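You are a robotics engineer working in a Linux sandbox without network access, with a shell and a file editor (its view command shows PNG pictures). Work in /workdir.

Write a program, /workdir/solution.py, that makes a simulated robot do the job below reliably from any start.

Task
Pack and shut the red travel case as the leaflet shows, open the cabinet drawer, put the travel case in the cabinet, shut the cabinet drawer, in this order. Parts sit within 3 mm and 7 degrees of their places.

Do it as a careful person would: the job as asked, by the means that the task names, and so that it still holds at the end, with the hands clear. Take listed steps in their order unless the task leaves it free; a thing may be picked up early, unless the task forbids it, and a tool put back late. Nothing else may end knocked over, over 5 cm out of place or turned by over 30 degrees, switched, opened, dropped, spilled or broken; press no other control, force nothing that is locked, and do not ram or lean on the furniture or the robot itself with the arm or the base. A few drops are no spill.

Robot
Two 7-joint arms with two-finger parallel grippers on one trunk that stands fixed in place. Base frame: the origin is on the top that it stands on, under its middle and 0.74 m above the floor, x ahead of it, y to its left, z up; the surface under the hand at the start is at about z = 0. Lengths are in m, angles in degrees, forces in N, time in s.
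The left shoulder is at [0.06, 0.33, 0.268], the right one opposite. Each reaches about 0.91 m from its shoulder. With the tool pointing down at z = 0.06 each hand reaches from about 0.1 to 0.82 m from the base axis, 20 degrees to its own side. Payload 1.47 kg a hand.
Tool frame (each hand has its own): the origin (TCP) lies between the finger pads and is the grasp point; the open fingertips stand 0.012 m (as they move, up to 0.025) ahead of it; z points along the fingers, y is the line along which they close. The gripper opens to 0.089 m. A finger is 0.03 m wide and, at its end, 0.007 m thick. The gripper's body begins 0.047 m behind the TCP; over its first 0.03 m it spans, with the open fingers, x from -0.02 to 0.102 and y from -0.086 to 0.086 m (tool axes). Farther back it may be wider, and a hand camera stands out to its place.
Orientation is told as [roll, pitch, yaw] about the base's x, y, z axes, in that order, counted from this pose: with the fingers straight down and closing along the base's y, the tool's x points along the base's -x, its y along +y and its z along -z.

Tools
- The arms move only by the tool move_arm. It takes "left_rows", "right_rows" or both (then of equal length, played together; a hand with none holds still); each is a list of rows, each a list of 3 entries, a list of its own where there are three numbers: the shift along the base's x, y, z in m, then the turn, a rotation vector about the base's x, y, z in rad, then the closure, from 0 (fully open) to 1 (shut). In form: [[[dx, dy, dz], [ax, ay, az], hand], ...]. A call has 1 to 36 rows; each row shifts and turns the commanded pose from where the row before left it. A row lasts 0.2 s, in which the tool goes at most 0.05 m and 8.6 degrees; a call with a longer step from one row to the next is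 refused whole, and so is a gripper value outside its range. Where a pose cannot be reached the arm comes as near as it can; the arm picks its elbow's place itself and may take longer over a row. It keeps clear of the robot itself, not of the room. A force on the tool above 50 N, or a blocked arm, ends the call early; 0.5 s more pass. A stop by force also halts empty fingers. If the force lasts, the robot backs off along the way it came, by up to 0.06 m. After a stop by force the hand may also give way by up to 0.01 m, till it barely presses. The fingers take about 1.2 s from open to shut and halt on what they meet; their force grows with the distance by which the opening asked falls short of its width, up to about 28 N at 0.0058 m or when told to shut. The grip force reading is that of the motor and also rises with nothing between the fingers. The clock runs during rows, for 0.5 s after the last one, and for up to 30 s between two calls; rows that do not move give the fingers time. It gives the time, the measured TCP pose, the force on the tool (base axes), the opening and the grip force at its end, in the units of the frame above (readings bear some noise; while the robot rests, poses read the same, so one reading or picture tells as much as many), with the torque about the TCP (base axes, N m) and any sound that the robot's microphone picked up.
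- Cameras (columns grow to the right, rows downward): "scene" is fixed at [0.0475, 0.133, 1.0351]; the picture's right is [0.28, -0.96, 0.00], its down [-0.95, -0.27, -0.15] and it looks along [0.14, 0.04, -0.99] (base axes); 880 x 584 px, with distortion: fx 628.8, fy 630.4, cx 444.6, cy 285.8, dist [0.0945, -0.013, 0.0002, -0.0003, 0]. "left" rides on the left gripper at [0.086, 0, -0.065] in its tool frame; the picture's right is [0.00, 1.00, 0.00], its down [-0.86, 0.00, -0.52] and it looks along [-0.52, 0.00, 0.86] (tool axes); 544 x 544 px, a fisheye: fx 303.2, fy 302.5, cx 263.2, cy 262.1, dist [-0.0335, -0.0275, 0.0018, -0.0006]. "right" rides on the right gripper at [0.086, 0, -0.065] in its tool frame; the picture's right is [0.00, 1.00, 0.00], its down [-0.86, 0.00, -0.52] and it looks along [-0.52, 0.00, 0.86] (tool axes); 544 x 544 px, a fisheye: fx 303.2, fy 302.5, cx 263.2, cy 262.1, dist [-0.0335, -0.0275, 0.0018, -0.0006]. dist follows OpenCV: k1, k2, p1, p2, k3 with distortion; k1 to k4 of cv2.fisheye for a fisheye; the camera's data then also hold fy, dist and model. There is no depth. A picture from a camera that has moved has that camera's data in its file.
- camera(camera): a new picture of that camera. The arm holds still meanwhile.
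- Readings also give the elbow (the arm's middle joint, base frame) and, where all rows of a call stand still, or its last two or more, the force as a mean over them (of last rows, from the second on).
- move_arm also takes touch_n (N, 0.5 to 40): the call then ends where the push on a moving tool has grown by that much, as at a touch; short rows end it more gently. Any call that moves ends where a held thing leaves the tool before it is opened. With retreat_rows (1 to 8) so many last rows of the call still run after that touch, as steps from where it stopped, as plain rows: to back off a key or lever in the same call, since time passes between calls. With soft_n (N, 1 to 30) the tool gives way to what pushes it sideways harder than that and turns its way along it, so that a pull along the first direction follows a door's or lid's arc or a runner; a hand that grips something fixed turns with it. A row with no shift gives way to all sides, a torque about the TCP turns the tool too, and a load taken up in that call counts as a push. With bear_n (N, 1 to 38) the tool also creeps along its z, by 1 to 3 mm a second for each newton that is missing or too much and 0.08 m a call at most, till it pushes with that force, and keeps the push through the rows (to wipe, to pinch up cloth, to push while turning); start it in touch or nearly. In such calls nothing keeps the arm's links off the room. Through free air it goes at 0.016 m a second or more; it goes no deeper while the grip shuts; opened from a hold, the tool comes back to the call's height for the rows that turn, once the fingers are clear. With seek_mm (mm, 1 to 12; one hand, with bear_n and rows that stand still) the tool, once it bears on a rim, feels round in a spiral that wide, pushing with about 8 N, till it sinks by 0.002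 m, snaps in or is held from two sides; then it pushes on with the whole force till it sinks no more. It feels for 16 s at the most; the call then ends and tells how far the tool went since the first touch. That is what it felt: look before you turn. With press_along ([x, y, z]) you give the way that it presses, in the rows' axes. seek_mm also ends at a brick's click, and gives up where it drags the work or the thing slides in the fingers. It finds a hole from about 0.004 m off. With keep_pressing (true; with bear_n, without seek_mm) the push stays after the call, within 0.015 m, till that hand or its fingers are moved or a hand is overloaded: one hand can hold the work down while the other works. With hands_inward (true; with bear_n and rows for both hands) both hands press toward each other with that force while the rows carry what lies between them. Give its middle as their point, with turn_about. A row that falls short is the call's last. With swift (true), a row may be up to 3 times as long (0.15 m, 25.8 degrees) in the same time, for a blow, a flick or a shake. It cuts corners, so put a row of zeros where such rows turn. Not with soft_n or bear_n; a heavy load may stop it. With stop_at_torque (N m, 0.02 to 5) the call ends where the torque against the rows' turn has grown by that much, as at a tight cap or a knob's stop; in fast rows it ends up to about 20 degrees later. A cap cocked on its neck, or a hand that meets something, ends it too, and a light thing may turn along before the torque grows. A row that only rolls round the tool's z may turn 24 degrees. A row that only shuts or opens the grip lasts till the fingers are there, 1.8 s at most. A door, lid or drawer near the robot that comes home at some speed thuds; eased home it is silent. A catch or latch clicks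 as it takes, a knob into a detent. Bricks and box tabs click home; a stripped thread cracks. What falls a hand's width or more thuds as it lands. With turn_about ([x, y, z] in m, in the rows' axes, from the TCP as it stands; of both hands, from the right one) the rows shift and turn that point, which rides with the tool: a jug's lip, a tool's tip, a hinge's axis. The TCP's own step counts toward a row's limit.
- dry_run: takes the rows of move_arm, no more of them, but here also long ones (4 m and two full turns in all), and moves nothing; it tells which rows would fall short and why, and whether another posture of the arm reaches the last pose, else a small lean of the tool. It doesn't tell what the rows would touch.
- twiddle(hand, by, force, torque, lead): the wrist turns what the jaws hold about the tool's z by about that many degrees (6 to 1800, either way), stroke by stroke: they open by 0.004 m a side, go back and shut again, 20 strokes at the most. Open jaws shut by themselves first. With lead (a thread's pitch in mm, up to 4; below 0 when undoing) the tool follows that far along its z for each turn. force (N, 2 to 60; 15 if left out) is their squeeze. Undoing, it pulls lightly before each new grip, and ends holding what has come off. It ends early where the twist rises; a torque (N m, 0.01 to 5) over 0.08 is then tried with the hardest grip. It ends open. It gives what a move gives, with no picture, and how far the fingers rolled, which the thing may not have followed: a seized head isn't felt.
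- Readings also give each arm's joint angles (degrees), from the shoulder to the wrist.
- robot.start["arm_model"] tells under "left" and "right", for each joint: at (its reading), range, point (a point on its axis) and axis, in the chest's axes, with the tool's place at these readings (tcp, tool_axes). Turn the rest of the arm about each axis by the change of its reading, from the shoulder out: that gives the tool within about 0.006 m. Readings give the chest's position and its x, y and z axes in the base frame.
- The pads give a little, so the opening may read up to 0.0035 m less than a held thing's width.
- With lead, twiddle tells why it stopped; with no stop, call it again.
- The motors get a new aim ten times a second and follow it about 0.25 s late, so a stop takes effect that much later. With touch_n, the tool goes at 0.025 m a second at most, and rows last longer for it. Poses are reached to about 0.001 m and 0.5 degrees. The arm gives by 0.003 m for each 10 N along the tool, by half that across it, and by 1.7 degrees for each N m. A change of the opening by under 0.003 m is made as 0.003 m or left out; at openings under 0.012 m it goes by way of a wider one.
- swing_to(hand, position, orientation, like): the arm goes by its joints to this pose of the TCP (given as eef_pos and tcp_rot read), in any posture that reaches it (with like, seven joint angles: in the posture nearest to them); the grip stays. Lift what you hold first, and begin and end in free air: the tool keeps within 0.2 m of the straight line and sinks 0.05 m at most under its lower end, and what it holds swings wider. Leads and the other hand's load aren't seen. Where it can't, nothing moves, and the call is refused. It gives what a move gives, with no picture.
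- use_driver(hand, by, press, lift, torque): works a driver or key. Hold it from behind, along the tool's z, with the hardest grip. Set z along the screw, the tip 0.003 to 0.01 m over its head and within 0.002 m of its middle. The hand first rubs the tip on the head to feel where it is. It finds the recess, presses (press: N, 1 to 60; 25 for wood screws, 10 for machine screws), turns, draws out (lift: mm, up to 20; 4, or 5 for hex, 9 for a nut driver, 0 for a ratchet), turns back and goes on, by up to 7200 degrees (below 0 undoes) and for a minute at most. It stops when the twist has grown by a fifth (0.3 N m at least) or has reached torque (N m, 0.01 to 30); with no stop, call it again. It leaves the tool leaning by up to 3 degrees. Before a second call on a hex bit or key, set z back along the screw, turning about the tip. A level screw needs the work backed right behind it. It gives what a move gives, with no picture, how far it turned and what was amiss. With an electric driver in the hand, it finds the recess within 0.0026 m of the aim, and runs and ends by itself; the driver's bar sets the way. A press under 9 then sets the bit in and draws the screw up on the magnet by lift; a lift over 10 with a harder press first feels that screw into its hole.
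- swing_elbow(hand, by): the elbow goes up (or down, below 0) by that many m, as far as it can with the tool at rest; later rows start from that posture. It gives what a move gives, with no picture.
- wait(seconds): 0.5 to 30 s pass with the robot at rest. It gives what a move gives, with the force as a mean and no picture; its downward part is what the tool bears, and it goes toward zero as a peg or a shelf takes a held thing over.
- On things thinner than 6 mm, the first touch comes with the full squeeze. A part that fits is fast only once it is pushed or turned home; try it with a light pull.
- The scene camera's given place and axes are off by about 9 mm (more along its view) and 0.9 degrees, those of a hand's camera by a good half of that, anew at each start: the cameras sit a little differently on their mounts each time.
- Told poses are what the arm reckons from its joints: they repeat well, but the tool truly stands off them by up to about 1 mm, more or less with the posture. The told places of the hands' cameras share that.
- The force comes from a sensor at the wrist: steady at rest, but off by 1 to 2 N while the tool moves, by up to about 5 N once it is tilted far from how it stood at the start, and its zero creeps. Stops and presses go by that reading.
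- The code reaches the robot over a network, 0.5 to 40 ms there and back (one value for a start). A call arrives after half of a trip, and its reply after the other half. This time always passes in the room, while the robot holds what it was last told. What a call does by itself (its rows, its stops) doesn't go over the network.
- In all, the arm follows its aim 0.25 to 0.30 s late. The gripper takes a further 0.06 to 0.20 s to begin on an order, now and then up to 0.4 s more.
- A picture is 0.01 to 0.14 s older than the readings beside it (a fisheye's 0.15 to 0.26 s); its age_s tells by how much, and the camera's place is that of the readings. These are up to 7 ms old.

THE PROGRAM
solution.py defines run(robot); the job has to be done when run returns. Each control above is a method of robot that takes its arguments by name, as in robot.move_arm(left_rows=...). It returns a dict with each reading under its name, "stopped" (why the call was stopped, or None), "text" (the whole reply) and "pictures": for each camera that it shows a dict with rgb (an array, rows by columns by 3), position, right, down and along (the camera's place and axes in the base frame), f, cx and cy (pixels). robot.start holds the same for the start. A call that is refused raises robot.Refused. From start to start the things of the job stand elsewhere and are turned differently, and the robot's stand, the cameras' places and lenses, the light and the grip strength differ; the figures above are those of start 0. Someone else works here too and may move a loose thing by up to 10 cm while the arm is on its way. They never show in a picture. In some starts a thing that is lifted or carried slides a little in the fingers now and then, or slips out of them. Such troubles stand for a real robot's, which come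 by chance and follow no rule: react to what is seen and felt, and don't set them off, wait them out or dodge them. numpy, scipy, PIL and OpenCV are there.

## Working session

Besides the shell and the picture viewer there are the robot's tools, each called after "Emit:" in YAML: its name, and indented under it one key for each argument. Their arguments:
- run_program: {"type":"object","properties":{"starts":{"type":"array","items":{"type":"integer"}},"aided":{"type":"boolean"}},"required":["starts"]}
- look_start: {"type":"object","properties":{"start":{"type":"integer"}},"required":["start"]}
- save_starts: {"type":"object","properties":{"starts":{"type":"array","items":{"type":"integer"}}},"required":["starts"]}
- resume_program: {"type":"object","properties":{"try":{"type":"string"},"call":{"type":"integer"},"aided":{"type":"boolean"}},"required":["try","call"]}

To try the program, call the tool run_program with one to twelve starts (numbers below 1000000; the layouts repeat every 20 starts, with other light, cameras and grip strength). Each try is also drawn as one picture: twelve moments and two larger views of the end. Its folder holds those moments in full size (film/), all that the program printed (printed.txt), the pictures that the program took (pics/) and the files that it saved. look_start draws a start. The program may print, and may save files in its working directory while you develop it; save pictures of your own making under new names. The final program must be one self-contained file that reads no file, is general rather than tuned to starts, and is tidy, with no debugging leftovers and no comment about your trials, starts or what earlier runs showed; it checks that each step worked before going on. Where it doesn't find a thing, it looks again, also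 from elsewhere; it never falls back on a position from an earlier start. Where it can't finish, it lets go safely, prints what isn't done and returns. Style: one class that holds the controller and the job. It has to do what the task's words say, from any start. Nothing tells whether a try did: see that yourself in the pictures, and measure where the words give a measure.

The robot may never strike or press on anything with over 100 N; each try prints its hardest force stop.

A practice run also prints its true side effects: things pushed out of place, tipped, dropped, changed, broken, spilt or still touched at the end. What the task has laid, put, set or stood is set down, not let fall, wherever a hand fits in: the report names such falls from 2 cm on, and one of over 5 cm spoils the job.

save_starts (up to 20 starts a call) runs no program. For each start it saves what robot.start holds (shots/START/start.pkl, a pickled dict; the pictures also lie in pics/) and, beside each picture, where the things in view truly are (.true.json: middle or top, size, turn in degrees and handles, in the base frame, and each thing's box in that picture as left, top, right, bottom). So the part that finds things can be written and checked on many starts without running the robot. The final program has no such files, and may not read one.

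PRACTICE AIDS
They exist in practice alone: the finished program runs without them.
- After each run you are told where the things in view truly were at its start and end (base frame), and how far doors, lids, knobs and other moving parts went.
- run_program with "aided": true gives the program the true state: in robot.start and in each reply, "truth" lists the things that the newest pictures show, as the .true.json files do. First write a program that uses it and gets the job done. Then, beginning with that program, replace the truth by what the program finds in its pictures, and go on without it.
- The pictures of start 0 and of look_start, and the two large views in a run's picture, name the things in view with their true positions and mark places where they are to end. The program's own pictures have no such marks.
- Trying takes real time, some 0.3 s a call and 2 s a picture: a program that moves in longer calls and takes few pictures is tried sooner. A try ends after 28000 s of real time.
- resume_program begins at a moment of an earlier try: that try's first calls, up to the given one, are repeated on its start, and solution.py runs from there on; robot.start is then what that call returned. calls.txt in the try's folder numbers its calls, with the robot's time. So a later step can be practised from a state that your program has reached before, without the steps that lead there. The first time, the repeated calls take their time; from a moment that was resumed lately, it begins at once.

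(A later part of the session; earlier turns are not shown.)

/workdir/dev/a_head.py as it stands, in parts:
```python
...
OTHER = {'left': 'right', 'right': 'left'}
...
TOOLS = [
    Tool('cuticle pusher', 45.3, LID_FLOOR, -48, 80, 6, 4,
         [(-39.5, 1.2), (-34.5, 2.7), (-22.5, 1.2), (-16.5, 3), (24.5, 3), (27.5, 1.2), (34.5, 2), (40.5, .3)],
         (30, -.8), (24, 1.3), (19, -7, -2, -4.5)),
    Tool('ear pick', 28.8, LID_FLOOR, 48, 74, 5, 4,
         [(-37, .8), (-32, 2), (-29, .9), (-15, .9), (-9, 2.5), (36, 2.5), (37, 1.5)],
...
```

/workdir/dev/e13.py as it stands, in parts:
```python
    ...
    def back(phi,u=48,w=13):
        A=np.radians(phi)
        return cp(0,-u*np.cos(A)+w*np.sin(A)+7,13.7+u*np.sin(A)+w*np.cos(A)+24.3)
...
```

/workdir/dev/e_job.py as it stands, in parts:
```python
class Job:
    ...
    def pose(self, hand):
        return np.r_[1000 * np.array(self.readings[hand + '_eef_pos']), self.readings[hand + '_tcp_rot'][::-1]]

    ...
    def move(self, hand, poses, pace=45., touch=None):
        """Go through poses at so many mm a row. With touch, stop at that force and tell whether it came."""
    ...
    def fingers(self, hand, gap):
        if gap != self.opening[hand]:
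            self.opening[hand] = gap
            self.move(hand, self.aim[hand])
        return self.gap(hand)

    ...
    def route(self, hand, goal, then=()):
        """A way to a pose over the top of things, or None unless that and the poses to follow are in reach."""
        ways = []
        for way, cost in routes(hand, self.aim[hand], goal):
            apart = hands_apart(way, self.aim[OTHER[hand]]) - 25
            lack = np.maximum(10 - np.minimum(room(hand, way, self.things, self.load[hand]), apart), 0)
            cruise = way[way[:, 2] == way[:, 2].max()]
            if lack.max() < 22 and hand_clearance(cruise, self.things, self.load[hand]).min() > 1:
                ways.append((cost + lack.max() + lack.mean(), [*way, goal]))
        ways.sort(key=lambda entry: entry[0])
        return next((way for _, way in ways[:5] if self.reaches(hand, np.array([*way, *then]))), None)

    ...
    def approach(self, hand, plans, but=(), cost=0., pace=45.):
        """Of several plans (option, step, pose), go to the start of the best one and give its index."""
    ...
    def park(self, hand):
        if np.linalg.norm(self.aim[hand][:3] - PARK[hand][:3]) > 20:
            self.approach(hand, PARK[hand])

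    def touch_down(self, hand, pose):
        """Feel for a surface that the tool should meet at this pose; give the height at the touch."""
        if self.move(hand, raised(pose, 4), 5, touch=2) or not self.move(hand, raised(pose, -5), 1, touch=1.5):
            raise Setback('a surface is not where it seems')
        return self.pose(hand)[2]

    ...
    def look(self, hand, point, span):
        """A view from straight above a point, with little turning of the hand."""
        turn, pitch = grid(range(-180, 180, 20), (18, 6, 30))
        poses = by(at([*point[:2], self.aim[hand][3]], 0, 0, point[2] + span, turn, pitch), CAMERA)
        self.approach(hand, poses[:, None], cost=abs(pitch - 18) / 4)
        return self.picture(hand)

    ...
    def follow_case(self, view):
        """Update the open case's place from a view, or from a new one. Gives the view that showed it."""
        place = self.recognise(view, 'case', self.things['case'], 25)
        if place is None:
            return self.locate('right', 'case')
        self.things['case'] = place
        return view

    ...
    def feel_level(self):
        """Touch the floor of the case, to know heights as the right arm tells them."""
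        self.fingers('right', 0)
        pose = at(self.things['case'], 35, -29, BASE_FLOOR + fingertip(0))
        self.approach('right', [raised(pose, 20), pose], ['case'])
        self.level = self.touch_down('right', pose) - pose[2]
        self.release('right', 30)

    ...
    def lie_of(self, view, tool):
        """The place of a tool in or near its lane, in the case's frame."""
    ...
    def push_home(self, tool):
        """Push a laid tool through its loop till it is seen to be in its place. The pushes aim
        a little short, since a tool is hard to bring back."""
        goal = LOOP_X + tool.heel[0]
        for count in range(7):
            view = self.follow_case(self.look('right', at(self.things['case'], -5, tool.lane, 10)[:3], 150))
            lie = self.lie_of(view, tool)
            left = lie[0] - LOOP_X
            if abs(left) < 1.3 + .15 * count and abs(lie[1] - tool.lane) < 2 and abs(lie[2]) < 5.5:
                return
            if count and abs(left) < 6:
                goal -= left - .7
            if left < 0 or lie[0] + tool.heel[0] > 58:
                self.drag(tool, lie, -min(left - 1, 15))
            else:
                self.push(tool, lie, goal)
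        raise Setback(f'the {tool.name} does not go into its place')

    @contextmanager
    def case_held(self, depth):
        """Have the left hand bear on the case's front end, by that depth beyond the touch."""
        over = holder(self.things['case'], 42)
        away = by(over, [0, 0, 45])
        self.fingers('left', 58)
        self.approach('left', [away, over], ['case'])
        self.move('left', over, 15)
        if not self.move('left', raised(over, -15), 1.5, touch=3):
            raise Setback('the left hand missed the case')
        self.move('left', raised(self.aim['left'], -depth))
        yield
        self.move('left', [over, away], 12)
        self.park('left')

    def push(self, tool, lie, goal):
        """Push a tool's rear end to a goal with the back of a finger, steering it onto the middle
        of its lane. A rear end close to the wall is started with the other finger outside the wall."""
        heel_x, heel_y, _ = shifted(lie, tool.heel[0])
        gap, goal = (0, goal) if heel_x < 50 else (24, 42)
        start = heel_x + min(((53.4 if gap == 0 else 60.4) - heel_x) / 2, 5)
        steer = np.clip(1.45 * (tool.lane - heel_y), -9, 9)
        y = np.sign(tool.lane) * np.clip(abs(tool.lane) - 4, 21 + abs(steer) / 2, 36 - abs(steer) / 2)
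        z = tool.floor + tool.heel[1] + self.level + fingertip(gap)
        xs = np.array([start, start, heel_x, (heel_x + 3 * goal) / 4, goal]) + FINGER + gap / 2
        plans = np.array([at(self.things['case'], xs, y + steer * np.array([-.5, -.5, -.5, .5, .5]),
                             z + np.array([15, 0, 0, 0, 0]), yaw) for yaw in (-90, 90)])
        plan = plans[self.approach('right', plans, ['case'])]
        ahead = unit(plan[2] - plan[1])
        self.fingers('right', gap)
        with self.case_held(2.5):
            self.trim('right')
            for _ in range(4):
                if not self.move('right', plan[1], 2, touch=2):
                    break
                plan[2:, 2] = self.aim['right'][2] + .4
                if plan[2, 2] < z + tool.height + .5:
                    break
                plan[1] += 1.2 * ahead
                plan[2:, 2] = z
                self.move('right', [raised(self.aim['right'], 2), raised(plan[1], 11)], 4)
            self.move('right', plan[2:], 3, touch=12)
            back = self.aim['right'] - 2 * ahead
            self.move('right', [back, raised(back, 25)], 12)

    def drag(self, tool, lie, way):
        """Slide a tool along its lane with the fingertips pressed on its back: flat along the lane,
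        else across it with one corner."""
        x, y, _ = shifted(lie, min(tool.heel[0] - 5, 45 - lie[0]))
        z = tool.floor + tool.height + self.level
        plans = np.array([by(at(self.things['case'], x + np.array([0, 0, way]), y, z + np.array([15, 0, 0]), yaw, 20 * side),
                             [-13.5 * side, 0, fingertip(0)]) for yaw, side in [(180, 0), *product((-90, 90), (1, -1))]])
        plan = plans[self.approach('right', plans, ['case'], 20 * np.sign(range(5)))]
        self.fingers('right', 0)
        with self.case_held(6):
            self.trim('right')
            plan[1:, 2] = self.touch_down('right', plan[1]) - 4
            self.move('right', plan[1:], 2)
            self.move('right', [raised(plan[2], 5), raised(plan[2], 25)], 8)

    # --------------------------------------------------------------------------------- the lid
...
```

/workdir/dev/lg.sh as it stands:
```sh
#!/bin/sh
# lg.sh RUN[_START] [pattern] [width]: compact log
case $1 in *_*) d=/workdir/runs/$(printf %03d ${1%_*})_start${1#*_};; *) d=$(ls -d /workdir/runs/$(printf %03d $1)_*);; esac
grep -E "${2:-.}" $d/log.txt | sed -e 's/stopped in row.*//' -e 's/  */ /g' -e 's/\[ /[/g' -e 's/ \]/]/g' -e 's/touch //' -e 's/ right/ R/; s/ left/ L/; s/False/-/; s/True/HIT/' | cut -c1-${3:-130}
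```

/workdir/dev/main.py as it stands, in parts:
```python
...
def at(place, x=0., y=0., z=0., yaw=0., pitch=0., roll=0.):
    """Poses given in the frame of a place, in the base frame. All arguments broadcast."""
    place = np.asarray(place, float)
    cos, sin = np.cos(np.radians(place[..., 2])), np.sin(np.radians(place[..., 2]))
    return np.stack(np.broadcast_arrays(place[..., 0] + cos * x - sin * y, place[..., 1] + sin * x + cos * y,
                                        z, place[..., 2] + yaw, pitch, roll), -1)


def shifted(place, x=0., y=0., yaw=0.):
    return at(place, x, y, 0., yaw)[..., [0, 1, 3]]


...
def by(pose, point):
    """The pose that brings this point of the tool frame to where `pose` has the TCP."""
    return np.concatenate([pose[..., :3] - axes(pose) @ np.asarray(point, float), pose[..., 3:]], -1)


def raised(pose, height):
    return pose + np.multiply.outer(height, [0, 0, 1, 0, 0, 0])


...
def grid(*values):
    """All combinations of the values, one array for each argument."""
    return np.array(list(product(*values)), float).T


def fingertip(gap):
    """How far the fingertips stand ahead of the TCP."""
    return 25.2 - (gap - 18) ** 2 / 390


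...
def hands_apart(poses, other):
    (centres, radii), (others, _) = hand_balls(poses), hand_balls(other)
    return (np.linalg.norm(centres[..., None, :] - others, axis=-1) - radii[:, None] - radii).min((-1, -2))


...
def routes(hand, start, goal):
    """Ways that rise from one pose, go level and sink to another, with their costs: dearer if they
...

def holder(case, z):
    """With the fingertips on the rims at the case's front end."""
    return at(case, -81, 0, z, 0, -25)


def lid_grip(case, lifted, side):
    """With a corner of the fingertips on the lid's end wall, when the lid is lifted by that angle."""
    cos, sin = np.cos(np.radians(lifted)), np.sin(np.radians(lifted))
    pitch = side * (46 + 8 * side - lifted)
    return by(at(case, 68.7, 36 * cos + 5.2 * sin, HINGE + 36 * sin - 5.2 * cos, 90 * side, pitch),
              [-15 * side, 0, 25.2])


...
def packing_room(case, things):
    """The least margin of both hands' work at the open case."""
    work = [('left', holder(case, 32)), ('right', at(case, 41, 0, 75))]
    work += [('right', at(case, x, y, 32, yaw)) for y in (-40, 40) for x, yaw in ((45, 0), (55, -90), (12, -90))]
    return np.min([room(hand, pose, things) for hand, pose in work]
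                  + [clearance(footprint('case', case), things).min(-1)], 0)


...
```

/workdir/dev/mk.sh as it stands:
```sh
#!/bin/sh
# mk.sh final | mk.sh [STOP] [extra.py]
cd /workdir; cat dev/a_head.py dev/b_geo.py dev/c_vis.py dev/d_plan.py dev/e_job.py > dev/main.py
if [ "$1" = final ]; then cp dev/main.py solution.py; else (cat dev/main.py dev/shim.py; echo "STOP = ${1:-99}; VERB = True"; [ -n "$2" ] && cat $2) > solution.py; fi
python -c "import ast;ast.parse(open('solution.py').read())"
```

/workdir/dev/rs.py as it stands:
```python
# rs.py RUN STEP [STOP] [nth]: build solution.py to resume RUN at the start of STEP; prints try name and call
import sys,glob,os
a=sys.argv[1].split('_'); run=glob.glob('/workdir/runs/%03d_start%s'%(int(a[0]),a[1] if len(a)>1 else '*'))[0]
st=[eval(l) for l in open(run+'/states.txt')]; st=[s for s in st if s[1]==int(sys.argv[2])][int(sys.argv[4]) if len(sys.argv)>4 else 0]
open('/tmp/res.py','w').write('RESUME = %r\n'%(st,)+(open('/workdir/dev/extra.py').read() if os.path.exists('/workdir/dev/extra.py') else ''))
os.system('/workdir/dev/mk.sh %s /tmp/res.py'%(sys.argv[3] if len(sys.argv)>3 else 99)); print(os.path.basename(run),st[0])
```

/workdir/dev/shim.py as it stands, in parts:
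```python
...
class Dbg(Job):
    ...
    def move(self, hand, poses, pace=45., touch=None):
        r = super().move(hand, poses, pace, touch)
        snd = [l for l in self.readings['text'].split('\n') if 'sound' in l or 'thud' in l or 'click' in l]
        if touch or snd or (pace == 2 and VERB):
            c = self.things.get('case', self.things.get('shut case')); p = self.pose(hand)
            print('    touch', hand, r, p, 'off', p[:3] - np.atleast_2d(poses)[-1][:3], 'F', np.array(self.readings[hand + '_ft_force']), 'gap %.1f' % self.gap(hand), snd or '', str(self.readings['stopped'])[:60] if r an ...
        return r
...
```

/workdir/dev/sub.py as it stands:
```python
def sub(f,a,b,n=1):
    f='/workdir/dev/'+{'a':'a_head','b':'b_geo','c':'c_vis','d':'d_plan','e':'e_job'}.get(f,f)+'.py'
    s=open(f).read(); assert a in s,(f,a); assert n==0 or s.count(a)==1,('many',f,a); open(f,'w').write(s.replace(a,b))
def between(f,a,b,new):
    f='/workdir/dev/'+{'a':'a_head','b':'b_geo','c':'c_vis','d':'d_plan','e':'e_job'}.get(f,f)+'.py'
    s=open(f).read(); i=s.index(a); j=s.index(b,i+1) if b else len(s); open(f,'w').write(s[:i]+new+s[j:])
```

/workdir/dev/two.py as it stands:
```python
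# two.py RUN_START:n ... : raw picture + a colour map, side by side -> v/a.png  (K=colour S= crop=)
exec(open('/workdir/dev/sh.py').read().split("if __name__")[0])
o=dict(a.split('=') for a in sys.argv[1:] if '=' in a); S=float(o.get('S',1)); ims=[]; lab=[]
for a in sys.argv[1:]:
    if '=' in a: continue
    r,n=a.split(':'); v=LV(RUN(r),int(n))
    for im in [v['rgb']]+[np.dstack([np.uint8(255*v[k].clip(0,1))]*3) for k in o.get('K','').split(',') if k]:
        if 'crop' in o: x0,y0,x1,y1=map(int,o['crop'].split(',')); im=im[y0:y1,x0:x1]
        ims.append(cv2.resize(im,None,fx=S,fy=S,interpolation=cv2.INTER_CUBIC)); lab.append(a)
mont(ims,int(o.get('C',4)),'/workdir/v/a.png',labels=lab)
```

```bash
cd /workdir && cat > /tmp/p.py <<'E'
exec(open('dev/sub.py').read())
between('d','def holder(','def lid_grip(','''def holder(case, z, lean):
    """With the fingertips at that height on the rims at the case's front end, leaning away from it."""
    return by(at(case, -72, 0, z, 0, -lean), [0, 0, fingertip(58)])


''')
sub('d',"holder(case, 32))","holder(case, 13, 25))")
sub('e','''    def case_held(self, depth):
        """Have the left hand bear on the case's front end, by that depth beyond the touch."""
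        over = holder(self.things['case'], 42)
''','''    def case_held(self, lean, depth):
        """Have the left hand bear on the case's front end, by that depth beyond the touch."""
        over = holder(self.things['case'], 23, lean)
''')
sub('e','case_held(2.5)','case_held(25, 2.5)')
sub('e','case_held(6)','case_held(8, 5)')
sub('shim',"(pace == 2 and VERB)","(pace == 2 and VERB) or (hand == 'left' and len(np.atleast_2d(poses)) == 1 and 15 < np.ravel(poses)[2] < 33)")
E
python /tmp/p.py; cat > dev/extra.py <<'E'
def test(self):
    for tool in TOOLS:
        for way in (3, None):
            view = self.follow_case(self.look('right', at(self.things['case'], -5, tool.lane, 10)[:3], 150))
            lie = self.lie_of(view, tool)
            if way: self.drag(tool, lie, way)
Dbg.shut_case = test
E
python dev/rs.py 41_6 11 12; rm dev/extra.py; for s in 1 2 3 4 5 6; do dev/lg.sh 41_$s '^==|MOVED' 90 | awk '/^==/{st=$2} /MOVED.*(caset|restt|cabi)/{printf "%s:%s | ", st, substr($0,8,28)} END{print ""}' | cut -c1-420; done
```

```text
041_start6 483
2:caset [22 63 0] -105 | 7:caset [3 5 0] -1; pushk [3 4 | 10:caset [4 4 0] -1; pushk [3 4 | 
2:caset [16 -21 0] 134 | 14:caset [-65 357 23] 27; pushk | 15:caset [122 -57 0] 0; pushk [ | 16:restt [-41 1 0] -20 | 
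2:caset [-112 132 0] -117 | 4:caset [-3 0 0] 1 | 7:caset [0 7 0] -1; pushk [0 6 | 8:caset [0 3 0] 0; pushk [1 3  | 9:caset [0 3 0] -1; pickb [1 3 | 10:caset [2 6 0] -1; pushk [2 5 | 11:caset [10 -30 0] 81; pushk [ | 14:caset [118 226 23] -53; push | 15:caset [133 14 0] -1; pushk [ | 
2:caset [39 -9 0] -64 | 6:caset [0 4 0] 2; pushk [-1 7 | 
2:caset [-26 52 0] -147 | 
2:caset [-75 -47 0] -136 | 8:caset [3 3 0] -1; pushk [3 2 | 11:caset [1 -4 0] 1; pushk [-61 | 14:caset [-89 438 23] 14; pushk | 15:caset [112 -75 0] 1; pushk [ | 
```

Emit:
resume_program:
  try: "041_start6"
  call: 483
  aided: true

```text
start 6: the program ran to its end; ended at 787 s after 54 calls; force stops 0; side effects: none; picture: runs/044_start6/film.png
truly, at the start (base frame, m): travel case middle [0.406, -0.07, 0.007], turned -4.0 degrees; knurled cuticle pusher middle [0.311, -0.305, 0.02], turned -81.0 degrees; brass ear pick middle [0.406, -0.29, 0.02], turned -81.0 degrees; pocket nail file middle [0.342, -0.3, 0.02], turned -81.0 degrees; fingernail clipper middle [0.279, -0.31, 0.021], turned -81.0 degrees; slant tweezers middle [0.437, -0.285, 0.021], turned -81.0 degrees; toenail clipper middle [0.374, -0.295, 0.022], turned -81.0 degrees; cabinet drawer middle [0.367, 0.246, 0.034], slid to 0.0 (shut 0.0, open 0.135); one drawer cabinet middle [0.391, 0.23, 0.046], turned -124.0 degrees; manicure leaflet middle [0.628, -0.228, 0.133], turned -96.0 degrees; knurled cuticle pusher elastic middle [0.389, 0.006, 0.009], slid to -0.0 (shut 0.0, open 0.004); brass ear pick elastic middle [0.388, -0.011, 0.009], slid to -0.0 (shut 0.0, open 0.004); pocket nail file elastic middle [0.387, -0.027, 0.009], slid to -0.0 (shut 0.0, open 0.004); travel case lid middle [0.41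, -0.012, 0.004], turned to 180.0 degrees (shut 0.0, open 180.0); fingernail clipper elastic middle [0.385, -0.052, 0.007], slid to -0.0 (shut 0.0, open 0.004); tool rest middle [0.358, -0.297, 0.009], turned -81.0 degrees
truly, at the end (base frame, m): travel case middle [0.339, -0.111, 0.007], turned -139.0 degrees; knurled cuticle pusher middle [0.405, -0.153, 0.009], turned -140.0 degrees; brass ear pick middle [0.392, -0.14, 0.009], turned -140.0 degrees; pocket nail file middle [0.384, -0.127, 0.009], turned -137.0 degrees; fingernail clipper middle [0.366, -0.109, 0.008], turned -139.0 degrees; slant tweezers middle [0.356, -0.097, 0.007], turned -139.0 degrees; toenail clipper middle [0.344, -0.084, 0.009], turned -139.0 degrees; cabinet drawer middle [0.367, 0.246, 0.034], slid to 0.0 (shut 0.0, open 0.135); pocket nail file elastic middle [0.383, -0.128, 0.009], slid to 0.0003 (shut 0.0, open 0.004); brass ear pick elastic middle [0.393, -0.14, 0.009], slid to 0.0003 (shut 0.0, open 0.004); fingernail clipper elastic middle [0.367, -0.109, 0.008], slid to 0.0003 (shut 0.0, open 0.004); knurled cuticle pusher elastic middle [0.404, -0.153, 0.009], slid to 0.0003 (shut 0.0, open 0.004); slant tweezers elastic middle [0.356, -0.097, 0.008], slid to 0.0004 (shut 0.0, open 0.004); travel case lid middle [0.377, -0.154, 0.004], turned to 180.0 degrees (shut 0.0, open 180.0); toenail clipper elastic middle [0.345, -0.084, 0.008], slid to 0.0004 (shut 0.0, open 0.004); tool rest middle [0.358, -0.298, 0.009], turned -81.0 degrees
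truly, parts that move: cabinet drawer slides from 0 (shut) to 135 (open) mm: 0 at the start, 0 to 0 on the way, 0 at the end; knurled cuticle pusher elastic slides from 0 (shut) to 4 (open) mm: -0 at the start, -0 to 0.3 on the way, 0.3 at the end; brass ear pick elastic slides from 0 (shut) to 4 (open) mm: -0 at the start, -0 to 0.3 on the way, 0.3 at the end; pocket nail file elastic slides from 0 (shut) to 4 (open) mm: -0 at the start, -0 to 0.3 on the way, 0.3 at the end; travel case lid turns from 0 (shut) to 180 (open) degrees: 180 at the start, 180 to 180.1 on the way, 180 at the end; fingernail clipper elastic slides from 0 (shut) to 4 (open) mm: -0 at the start, -0 to 0.4 on the way, 0.3 at the end; toenail clipper elastic slides from 0 (shut) to 4 (open) mm: 0.4 at the start, 0.4 to 0.4 on the way, 0.4 at the end; slant tweezers elastic slides from 0 (shut) to 4 (open) mm: 0.4 at the start, 0.4 to 0.4 on the way, 0.4 at the end
shut the case: a surface is not where it seems
shut the case: the right arm finds no way there
shut the case: the right arm finds no way there
shut the case: the right arm finds no way there
Not done: shut the case
```

```bash
cd /workdir && dev/lg.sh 44 'lie_of|swing|REF|DRY|^[a-z]|MOVED.*case|(left|right) False' 110 | head -50
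```

```text
 swing R [3 -6 53 147 -18 42 118] [52 -3 3 146 -24 44 123] 
 lie_of cuticle pusher [-22.8 46.5 -1.5]
 L - [414. -87.7 34.2 -138.4 -8. -0.1] off [0.3 -0.5 4.6] F [-1.5 1.6 7.9] gap 58.7 
 R - [391.1 -168.7 39. 41.2 0.1 -0.1] off [0.2 0.1 -0.4] F [0.5 -0.4 -0.7] gap 0.0 
 R - [391. -169.1 36.4 41.8 -0.6 -0.1] off [2.4 1.6 3.5] F [0.5 1.2 6.8] gap 0.0 
 lie_of cuticle pusher [-22.4 46.5 -1.5]
 lie_of ear pick [-21.2 28.4 -0.5]
shut the case: a surface is not where it seems
shut the case: the R arm finds no way there
 lie_of cuticle pusher [-22.4 46.1 -1.]
shut the case: the R arm finds no way there
 lie_of cuticle pusher [-22.4 46.1 -1.]
shut the case: the R arm finds no way there
```

```bash
cd /workdir && dev/lg.sh 44 . 130 | sed -n '6,24p' | grep -v 'match\|fit'
```

```text
 true lie [-23.7 45.6 -1.]
 lie_of cuticle pusher [-22.8 46.5 -1.5]
 L HIT [413.7 -87.2 34.6 -138.4 -8. -0.2] off [-0.1 -0. 5.7] F [-0.7 0.9 1.] gap 58.0 
 L - [414. -87.7 34.2 -138.4 -8. -0.1] off [0.3 -0.5 4.6] F [-1.5 1.6 7.9] gap 58.7 
 R - [391.1 -168.7 39. 41.2 0.1 -0.1] off [0.2 0.1 -0.4] F [0.5 -0.4 -0.7] gap 0.0 
 R HIT [390.7 -168.9 36.9 41.2 0.1 -0.1] off [-0.2 -0.1 6.5] F [0.5 -0.2 -0.3] gap 0.0 
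 R - [391. -169.1 36.4 41.8 -0.6 -0.1] off [2.4 1.6 3.5] F [0.5 1.2 6.8] gap 0.0 
 drag None
 pic 2 R [421.3 -112.9 71.5 61.4 17.7 0.2] j [39 16 -4 122 -7 57 158] t=746
 true lie [-23. 46.4 -1.]
 lie_of cuticle pusher [-22.4 46.5 -1.5]
 pic 3 R [410.5 -101.7 71.2 61.7 17.7 0.1] j [40 15 -4 123 -7 57 159] t=749
 true lie [-21.1 28.8 0.]
```

```bash
cd /workdir && dev/lg.sh 44 . 130 | sed -n '24,34p' | grep -v 'match\|fit'; sed -n '36,50p' runs/044_start6/calls.txt | tr '\n' ';'
```

```text
 true lie [-21.1 28.8 0.]
 lie_of ear pick [-21.2 28.4 -0.5]
 L HIT [420.7 -94.3 60.5 -139.6 -9.9 2.9] off [6.4 -6.4 31.6] F [-0.1 0.6 0.3] gap 58.0 
 R HIT [366.3 -168.5 35.9 40.4 1.3 1.] off [-1.8 -3.1 -3.5] F [0. -0.7 -0.2] gap 0.0 
shut the case: a surface is not where it seems
== 11 shut the case call 526 t=768 real 35
shut the case: the R arm finds no way there
== 11 shut the case call 527 t=771 real 36
 MOVED filep [1 3 0] 0; clipf [1 3 0] 0
 pic 4 R [343.4 -128.7 71.4 140.2 18.2 0.] j [42 -6 0 154 -33 33 110] t=776
36 52.1 s swing_elbow;37 53.2 s wait;38 53.2 s camera;39 53.7 s dry_run;40 56.3 s move_arm;41 57.2 s swing_elbow;42 58.3 s wait;43 58.4 s camera;44 59.5 s dry_run;45 62.3 s move_arm;46 63.3 s swing_elbow;47 64.4 s wait;48 64.5 s camera;49 68.0 s dry_run;50 70.8 s move_arm;
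```

```bash
cd /workdir && cat > /tmp/p.py <<'E'
exec(open('dev/sub.py').read())
between('d','def holder(','def lid_grip(','''def holder(case, x, z):
    """With the fingertips over the case's front end, leaning away from it."""
    return by(at(case, x, 0, z, 0, -25), [0, 0, fingertip(58)])


''')
sub('d',"holder(case, 13, 25))","holder(case, -72, 13))")
sub('e','''    def case_held(self, lean, depth):
        """Have the left hand bear on the case's front end, by that depth beyond the touch."""
        over = holder(self.things['case'], 23, lean)
''','''    def case_held(self, forward):
        """Have the left hand bear on the case: on its front rims against a forward push, else
        on the floor behind them, between the lanes."""
        over = holder(self.things['case'], -72 if forward else -49.5, 25)
''')
sub('e',"self.fingers('left', 58)","self.fingers('left', 58 if forward else 34)")
sub('e',"raised(over, -15), 1.5, touch=3","raised(over, -17), 1.5, touch=3")
sub('e',"raised(self.aim['left'], -depth)","raised(self.aim['left'], -3)")
sub('e','case_held(25, 2.5)','case_held(True)')
sub('e','case_held(8, 5)','case_held(way < 0)')
sub('e','''            plan[1:, 2] = self.touch_down('right', plan[1]) - 4
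            self.move('right', plan[1:], 2)
            self.move('right', [raised(plan[2], 5), raised(plan[2], 25)], 8)
''','''            plan[1:, 2] = self.touch_down('right', plan[1]) - 5
            self.move('right', plan[1:], 2)
            for _ in range(2):
                self.move('right', self.aim['right'] + (plan[2] - self.pose('right')) * [1, 1, 0, 0, 0, 0], 2)
            self.move('right', raised(self.aim['right'], np.array([6, 25])), 8)
''')
sub('e',"""        ways = []
        for way, cost in routes(hand, self.aim[hand], goal):
            apart = hands_apart(way, self.aim[OTHER[hand]]) - 25
""","""        ways, other = [], self.aim[OTHER[hand]]
        for way, cost in routes(hand, self.aim[hand], goal):
            apart = hands_apart(way, other) - min(hands_apart(self.aim[hand], other) - 8, 25)
""")
E
python /tmp/p.py; cat > dev/extra.py <<'E'
def test(self):
    self.park('left')
    for tool in TOOLS:
        for way in (3, None):
            view = self.follow_case(self.look('right', at(self.things['case'], -5, tool.lane, 10)[:3], 150))
            lie = self.lie_of(view, tool)
            if way: self.drag(tool, lie, way)
Dbg.shut_case = test
E
python dev/rs.py 41_6 11 12; rm dev/extra.py
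```

```text
041_start6 483
```

Emit:
resume_program:
  try: "041_start6"
  call: 483
  aided: true

```text
start 6: the program ran to its end; ended at 1178 s after 328 calls; force stops 0; side effects: none; picture: runs/045_start6/film.png
truly, at the start (base frame, m): travel case middle [0.406, -0.07, 0.007], turned -4.0 degrees; knurled cuticle pusher middle [0.311, -0.305, 0.02], turned -81.0 degrees; brass ear pick middle [0.406, -0.29, 0.02], turned -81.0 degrees; pocket nail file middle [0.342, -0.3, 0.02], turned -81.0 degrees; fingernail clipper middle [0.279, -0.31, 0.021], turned -81.0 degrees; slant tweezers middle [0.437, -0.285, 0.021], turned -81.0 degrees; toenail clipper middle [0.374, -0.295, 0.022], turned -81.0 degrees; cabinet drawer middle [0.367, 0.246, 0.034], slid to 0.0 (shut 0.0, open 0.135); one drawer cabinet middle [0.391, 0.23, 0.046], turned -124.0 degrees; manicure leaflet middle [0.628, -0.228, 0.133], turned -96.0 degrees; knurled cuticle pusher elastic middle [0.389, 0.006, 0.009], slid to -0.0 (shut 0.0, open 0.004); brass ear pick elastic middle [0.388, -0.011, 0.009], slid to -0.0 (shut 0.0, open 0.004); pocket nail file elastic middle [0.387, -0.027, 0.009], slid to -0.0 (shut 0.0, open 0.004); travel case lid middle [0.41, -0.012, 0.004], turned to 180.0 degrees (shut 0.0, open 180.0); fingernail clipper elastic middle [0.385, -0.052, 0.007], slid to -0.0 (shut 0.0, open 0.004); tool rest middle [0.358, -0.297, 0.009], turned -81.0 degrees
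truly, at the end (base frame, m): travel case middle [0.343, -0.116, 0.007], turned -141.0 degrees; knurled cuticle pusher middle [0.395, -0.169, 0.009], turned -142.0 degrees; brass ear pick middle [0.387, -0.154, 0.009], turned -142.0 degrees; pocket nail file middle [0.376, -0.143, 0.009], turned -138.0 degrees; fingernail clipper middle [0.369, -0.116, 0.008], turned -142.0 degrees; slant tweezers middle [0.36, -0.103, 0.007], turned -141.0 degrees; toenail clipper middle [0.349, -0.09, 0.009], turned -141.0 degrees; cabinet drawer middle [0.367, 0.246, 0.034], slid to 0.0 (shut 0.0, open 0.135); fingernail clipper elastic middle [0.371, -0.115, 0.008], slid to 0.0002 (shut 0.0, open 0.004); slant tweezers elastic middle [0.361, -0.103, 0.008], slid to 0.0004 (shut 0.0, open 0.004); pocket nail file elastic middle [0.386, -0.135, 0.009], slid to -0.0 (shut 0.0, open 0.004); toenail clipper elastic middle [0.351, -0.09, 0.008], slid to 0.0003 (shut 0.0, open 0.004); brass ear pick elastic middle [0.396, -0.148, 0.009], slid to 0.0003 (shut 0.0, open 0.004); travel case lid middle [0.379, -0.161, 0.004], turned to 180.0 degrees (shut 0.0, open 180.0); knurled cuticle pusher elastic middle [0.407, -0.16, 0.009], slid to 0.0003 (shut 0.0, open 0.004); tool rest middle [0.358, -0.298, 0.009], turned -81.0 degrees
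truly, parts that move: cabinet drawer slides from 0 (shut) to 135 (open) mm: 0 at the start, 0 to 0 on the way, 0 at the end; knurled cuticle pusher elastic slides from 0 (shut) to 4 (open) mm: -0 at the start, -0 to 0.3 on the way, 0.3 at the end; brass ear pick elastic slides from 0 (shut) to 4 (open) mm: -0 at the start, -0 to 0.3 on the way, 0.3 at the end; pocket nail file elastic slides from 0 (shut) to 4 (open) mm: -0 at the start, -0 to 0.3 on the way, -0 at the end; travel case lid turns from 0 (shut) to 180 (open) degrees: 180 at the start, 179.6 to 180.1 on the way, 180 at the end; fingernail clipper elastic slides from 0 (shut) to 4 (open) mm: -0 at the start, -0 to 0.4 on the way, 0.2 at the end; toenail clipper elastic slides from 0 (shut) to 4 (open) mm: 0.4 at the start, 0.3 to 0.4 on the way, 0.3 at the end; slant tweezers elastic slides from 0 (shut) to 4 (open) mm: 0.4 at the start, 0.4 to 0.5 on the way, 0.4 at the end
shut the case: a surface is not where it seems
shut the case: a surface is not where it seems
shut the case: the left arm finds no way there
shut the case: the left arm finds no way there
Not done: shut the case
```

```bash
cd /workdir && dev/lg.sh 45 'lie_of|swing|REF|DRY|^[a-z]|MOVED.*case|(left) False' 110 | head -30;  dev/lg.sh 45 'right (True|False)' 110 | head -10
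```

```text
 swing R [3 -6 53 146 -18 42 118] [55 -3 0 146 -25 44 123] 
 lie_of cuticle pusher [-22.8 46.5 -1.5]
 L - [401.1 -99.7 34.8 -138.9 -24.8 0.6] off [0.6 -0.7 2.6] F [-0.9 1. 4.4] gap 33.8 
 lie_of cuticle pusher [-21.2 46.1 -1.]
 lie_of ear pick [-21.2 28.4 0.]
 L - [401.3 -99.5 34.9 -139. -24.9 0.2] off [0.6 -0.7 2.3] F [-0.9 0.9 4.6] gap 33.8 
shut the case: a surface is not where it seems
 lie_of cuticle pusher [-21.2 46.1 -1.5]
 L - [402. -99.3 35.1 -139.1 -24.9 0.2] off [0.3 -0.4 2.5] F [-0.7 0.6 4.2] gap 33.8 
 lie_of cuticle pusher [-16.8 45.3 -1.]
 lie_of ear pick [-21.2 28.4 0.]
 L - [402.8 -100.6 34.9 -139.4 -24.9 0.2] off [0.4 -0.6 2.4] F [-1.3 1.1 4.4] gap 33.8 
 lie_of ear pick [-20.4 28.4 0.]
 lie_of nail file [-23.2 13.1 2.5]
 L - [403.6 -101.9 34.9 -139.7 -24.8 0.4] off [0.5 -1.1 2.6] F [-1.2 0.9 4.2] gap 33.8 
 lie_of nail file [-20. 13.4 3.]
 lie_of fingernail clipper [-20.4 -12.3 0.]
shut the case: a surface is not where it seems
 MOVED caset [3 1 0] 0; clipf [3 1 0] 0; twees [3 2 0] 0
 lie_of cuticle pusher [-16.4 45.3 -1.]
 L - [406.2 -100.6 35.1 -139.9 -25.1 0.2] off [0.7 -0.9 2.4] F [-1.5 0.9 4.4] gap 33.8 
 lie_of cuticle pusher [-12.8 45.3 -1.]
 lie_of ear pick [-20.4 28.4 0.]
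 L - [405.6 -100.3 35.1 -140.1 -25.3 -0.1] off [0. -0.1 2.5] F [-1.5 0.9 4.5] gap 33.8 
 lie_of ear pick [-16. 28.8 0.]
 lie_of nail file [-20. 13.4 3.]
 L - [406.2 -102.1 35. -140.3 -24.9 0.5] off [0.8 -1. 2.7] F [-1.5 0.9 4.4] gap 33.8 
 lie_of nail file [-15.2 12.8 3.]
 lie_of fingernail clipper [-20. -12.3 0.]
 swing L [-11 -19 -47 133 -16 61 13] [-55 -13 -5 133 -1 58 1] 
 R - [390.9 -168.4 39.2 41.4 0.1 0.1] off [0. 0.3 -0.2] F [0.4 -0.3 -0.5] gap 0.0 
 R HIT [391.1 -168.6 37. 41.4 0.1 0.1] off [0.2 0.1 6.6] F [0.4 -0.4 0.] gap 0.0 
 R - [391.3 -168.5 36.4 41.4 -0.7 0.] off [2.7 2.2 4.4] F [1.1 1.7 8.1] gap 0.0 
 R - [389.8 -170.2 36.4 41.4 -0.9 0.] off [3.9 2.6 4.4] F [2.7 2.6 6.8] gap 0.0 
 R - [388.2 -171.5 35.8 41.4 -0.7 0.] off [3.5 1.8 3.8] F [2.9 0.7 5.5] gap 0.0 
 R HIT [368.3 -166.5 49. 41.4 -0.2 -0.3] off [0.5 -0.5 9.6] F [0.4 -0.2 -0.5] gap 0.0 
 R - [389.4 -170.3 39.6 41. 0. 0.] off [0.4 0.2 0.2] F [0.3 -0.2 -0.4] gap 0.0 
 R HIT [389.2 -170.6 35.9 41. 0.1 0.] off [0.2 -0.1 5.5] F [0.4 -0.2 -0.1] gap 0.0 
 R - [389.5 -170.5 35.5 41.1 -0.5 0.] off [2.8 1.9 4.6] F [0.6 2. 8.4] gap 0.0 
 R - [388.1 -172. 35.8 41.1 -0.7 -0.1] off [4.1 2.4 4.9] F [2.2 2.2 6.8] gap 0.0 
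```

```bash
cd /workdir && cat > /tmp/p.py <<'E'
exec(open('dev/sub.py').read())
between('e','    def drag(',"        self.fingers('right', 0)\n        with self.case_held(way",'''    def drag(self, tool, lie, way):
        """Slide a tool along its lane with an edge of the fingertips pressed on its back."""
        x, y, _ = shifted(lie, min(tool.heel[0] - 5, 55 - lie[0]))
        z = tool.floor + tool.height + self.level
        turn, lean = grid((0, 20, -20, 35, -35), (25, 15))[..., None]
        plans = by(at(self.things['case'], x + np.array([0, 0, way]), y, z + np.array([15, 0, 0]), 180 + turn, -lean),
                   [14, 0, fingertip(0)])
        plan = plans[self.approach('right', plans, ['case'], (abs(turn) / 5 - lean / 2)[:, 0])]
''')
sub('e',"-min(left - 1, 15)","-min(left, 15)")
E
python /tmp/p.py; cat > dev/extra.py <<'E'
def test(self):
    self.park('left')
    for tool in TOOLS:
        for way in (3, -3, None):
            view = self.follow_case(self.look('right', at(self.things['case'], -5, tool.lane, 10)[:3], 150))
            lie = self.lie_of(view, tool)
            if way: self.drag(tool, lie, way)
Dbg.shut_case = test
E
python dev/rs.py 41_6 11 12; rm dev/extra.py
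```

```text
041_start6 483
```

Emit:
resume_program:
  try: "041_start6"
  call: 483
  aided: true

```text
start 6: the program ran to its end; ended at 1157 s after 309 calls; force stops 0; side effects: none; picture: runs/046_start6/film.png
truly, at the start (base frame, m): travel case middle [0.406, -0.07, 0.007], turned -4.0 degrees; knurled cuticle pusher middle [0.311, -0.305, 0.02], turned -81.0 degrees; brass ear pick middle [0.406, -0.29, 0.02], turned -81.0 degrees; pocket nail file middle [0.342, -0.3, 0.02], turned -81.0 degrees; fingernail clipper middle [0.279, -0.31, 0.021], turned -81.0 degrees; slant tweezers middle [0.437, -0.285, 0.021], turned -81.0 degrees; toenail clipper middle [0.374, -0.295, 0.022], turned -81.0 degrees; cabinet drawer middle [0.367, 0.246, 0.034], slid to 0.0 (shut 0.0, open 0.135); one drawer cabinet middle [0.391, 0.23, 0.046], turned -124.0 degrees; manicure leaflet middle [0.628, -0.228, 0.133], turned -96.0 degrees; knurled cuticle pusher elastic middle [0.389, 0.006, 0.009], slid to -0.0 (shut 0.0, open 0.004); brass ear pick elastic middle [0.388, -0.011, 0.009], slid to -0.0 (shut 0.0, open 0.004); pocket nail file elastic middle [0.387, -0.027, 0.009], slid to -0.0 (shut 0.0, open 0.004); travel case lid middle [0.41, -0.012, 0.004], turned to 180.0 degrees (shut 0.0, open 180.0); fingernail clipper elastic middle [0.385, -0.052, 0.007], slid to -0.0 (shut 0.0, open 0.004); tool rest middle [0.358, -0.297, 0.009], turned -81.0 degrees
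truly, at the end (base frame, m): travel case middle [0.342, -0.116, 0.007], turned -140.0 degrees; knurled cuticle pusher middle [0.408, -0.158, 0.009], turned -141.0 degrees; brass ear pick middle [0.397, -0.144, 0.009], turned -145.0 degrees; pocket nail file middle [0.388, -0.13, 0.009], turned -138.0 degrees; fingernail clipper middle [0.365, -0.116, 0.008], turned -141.0 degrees; slant tweezers middle [0.361, -0.1, 0.007], turned -140.0 degrees; toenail clipper middle [0.344, -0.093, 0.009], turned -145.0 degrees; cabinet drawer middle [0.367, 0.246, 0.034], slid to 0.0 (shut 0.0, open 0.135); toenail clipper elastic middle [0.349, -0.089, 0.008], slid to -0.0 (shut 0.0, open 0.004); slant tweezers elastic middle [0.36, -0.102, 0.008], slid to 0.0005 (shut 0.0, open 0.004); fingernail clipper elastic middle [0.37, -0.114, 0.007], slid to -0.0 (shut 0.0, open 0.004); pocket nail file elastic middle [0.386, -0.133, 0.009], slid to 0.0003 (shut 0.0, open 0.004); brass ear pick elastic middle [0.397, -0.145, 0.009], slid to 0.0003 (shut 0.0, open 0.004); travel case lid middle [0.38, -0.159, 0.004], turned to 180.0 degrees (shut 0.0, open 180.0); knurled cuticle pusher elastic middle [0.407, -0.158, 0.009], slid to 0.0003 (shut 0.0, open 0.004); tool rest middle [0.358, -0.298, 0.009], turned -81.0 degrees
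truly, parts that move: cabinet drawer slides from 0 (shut) to 135 (open) mm: 0 at the start, 0 to 0 on the way, 0 at the end; knurled cuticle pusher elastic slides from 0 (shut) to 4 (open) mm: -0 at the start, -0 to 0.3 on the way, 0.3 at the end; brass ear pick elastic slides from 0 (shut) to 4 (open) mm: -0 at the start, -0 to 0.4 on the way, 0.3 at the end; pocket nail file elastic slides from 0 (shut) to 4 (open) mm: -0 at the start, -0 to 0.3 on the way, 0.3 at the end; travel case lid turns from 0 (shut) to 180 (open) degrees: 180 at the start, 179.6 to 180.1 on the way, 180 at the end; fingernail clipper elastic slides from 0 (shut) to 4 (open) mm: -0 at the start, -0 to 1.3 on the way, -0 at the end; toenail clipper elastic slides from 0 (shut) to 4 (open) mm: 0.4 at the start, -0 to 0.6 on the way, -0 at the end; slant tweezers elastic slides from 0 (shut) to 4 (open) mm: 0.4 at the start, 0.4 to 0.5 on the way, 0.5 at the end
Done.
```

```bash
cd /workdir && dev/lg.sh 46 'lie_of|swing|REF|DRY|^[a-z]|MOVED.*case' 110 | head -30;  dev/lg.sh 46 'right (True|False)' 110 | head -5
```

```text
 swing R [3 -6 53 147 -18 42 118] [52 -3 3 146 -24 44 123] 
 lie_of cuticle pusher [-22.8 46.5 -1.5]
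 lie_of cuticle pusher [-20.8 46.1 -1.5]
 lie_of cuticle pusher [-22. 46.1 -1.5]
 lie_of ear pick [-21.6 28.4 0.]
 lie_of ear pick [-20.9 28. -3.]
 lie_of ear pick [-24. 28.4 -5.]
 lie_of nail file [-23.2 13.1 2.5]
 lie_of nail file [-23.2 12.3 1.5]
 lie_of nail file [-25.6 11.5 1.]
 lie_of fingernail clipper [-20.4 -12.3 0.]
 lie_of fingernail clipper [-15.2 -13.1 -1.]
 lie_of fingernail clipper [-17.2 -13.1 -1.5]
 lie_of toenail clipper [-20.8 -44.9 0.]
 lie_of toenail clipper [-15.2 -44.5 -1.5]
 lie_of toenail clipper [-16.4 -44.9 -5.]
 lie_of tweezers [-21.6 -28. 0.]
 lie_of tweezers [-21.2 -28. -1.]
 lie_of tweezers [-24. -28.4 -0.5]
 R - [391.9 -166.2 43.1 76.3 -24.9 0.] off [0.4 0.1 0.1] F [0.4 -0.3 -0.7] gap 0.0 
 R HIT [391.5 -166.5 40. 76.3 -24.9 0.] off [-0. -0.2 6.] F [0.3 -0.5 -0.1] gap 0.0 
 R - [391.6 -166.6 39.7 76.4 -25.3 -0.2] off [2.3 1.7 4.7] F [-0.5 1.1 11.5] gap 0.0 
 R - [390.7 -167.8 39.3 76.5 -25.3 -0.5] off [3.8 2.1 4.3] F [3.1 1.4 7.7] gap 0.0 
 R - [390. -168.2 39.4 76.6 -25.4 -0.6] off [4.5 2.2 4.4] F [3. 1.9 7.7] gap 0.0 
```

```bash
cd /workdir && cat > /tmp/p.py <<'E'
exec(open('dev/sub.py').read())
sub('e',"if abs(left) < 1.3 + .15 * count and abs(lie[1] - tool.lane) < 2 and abs(lie[2]) < 5.5:","if left < 1.2 + .2 * count and np.hypot(left, lie[1] - tool.lane) < 2.4 and abs(lie[2]) < 5.5:")
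sub('e',"self.drag(tool, lie, -min(left, 15))","self.drag(tool, lie, 1.5 - left if left < 0 else -15)")
sub('shim',"(pace == 2 and VERB) or (hand == 'left' and len(np.atleast_2d(poses)) == 1 and 15 < np.ravel(poses)[2] < 33)","False")
E
python /tmp/p.py; dev/mk.sh
```

```text
(no output)
```

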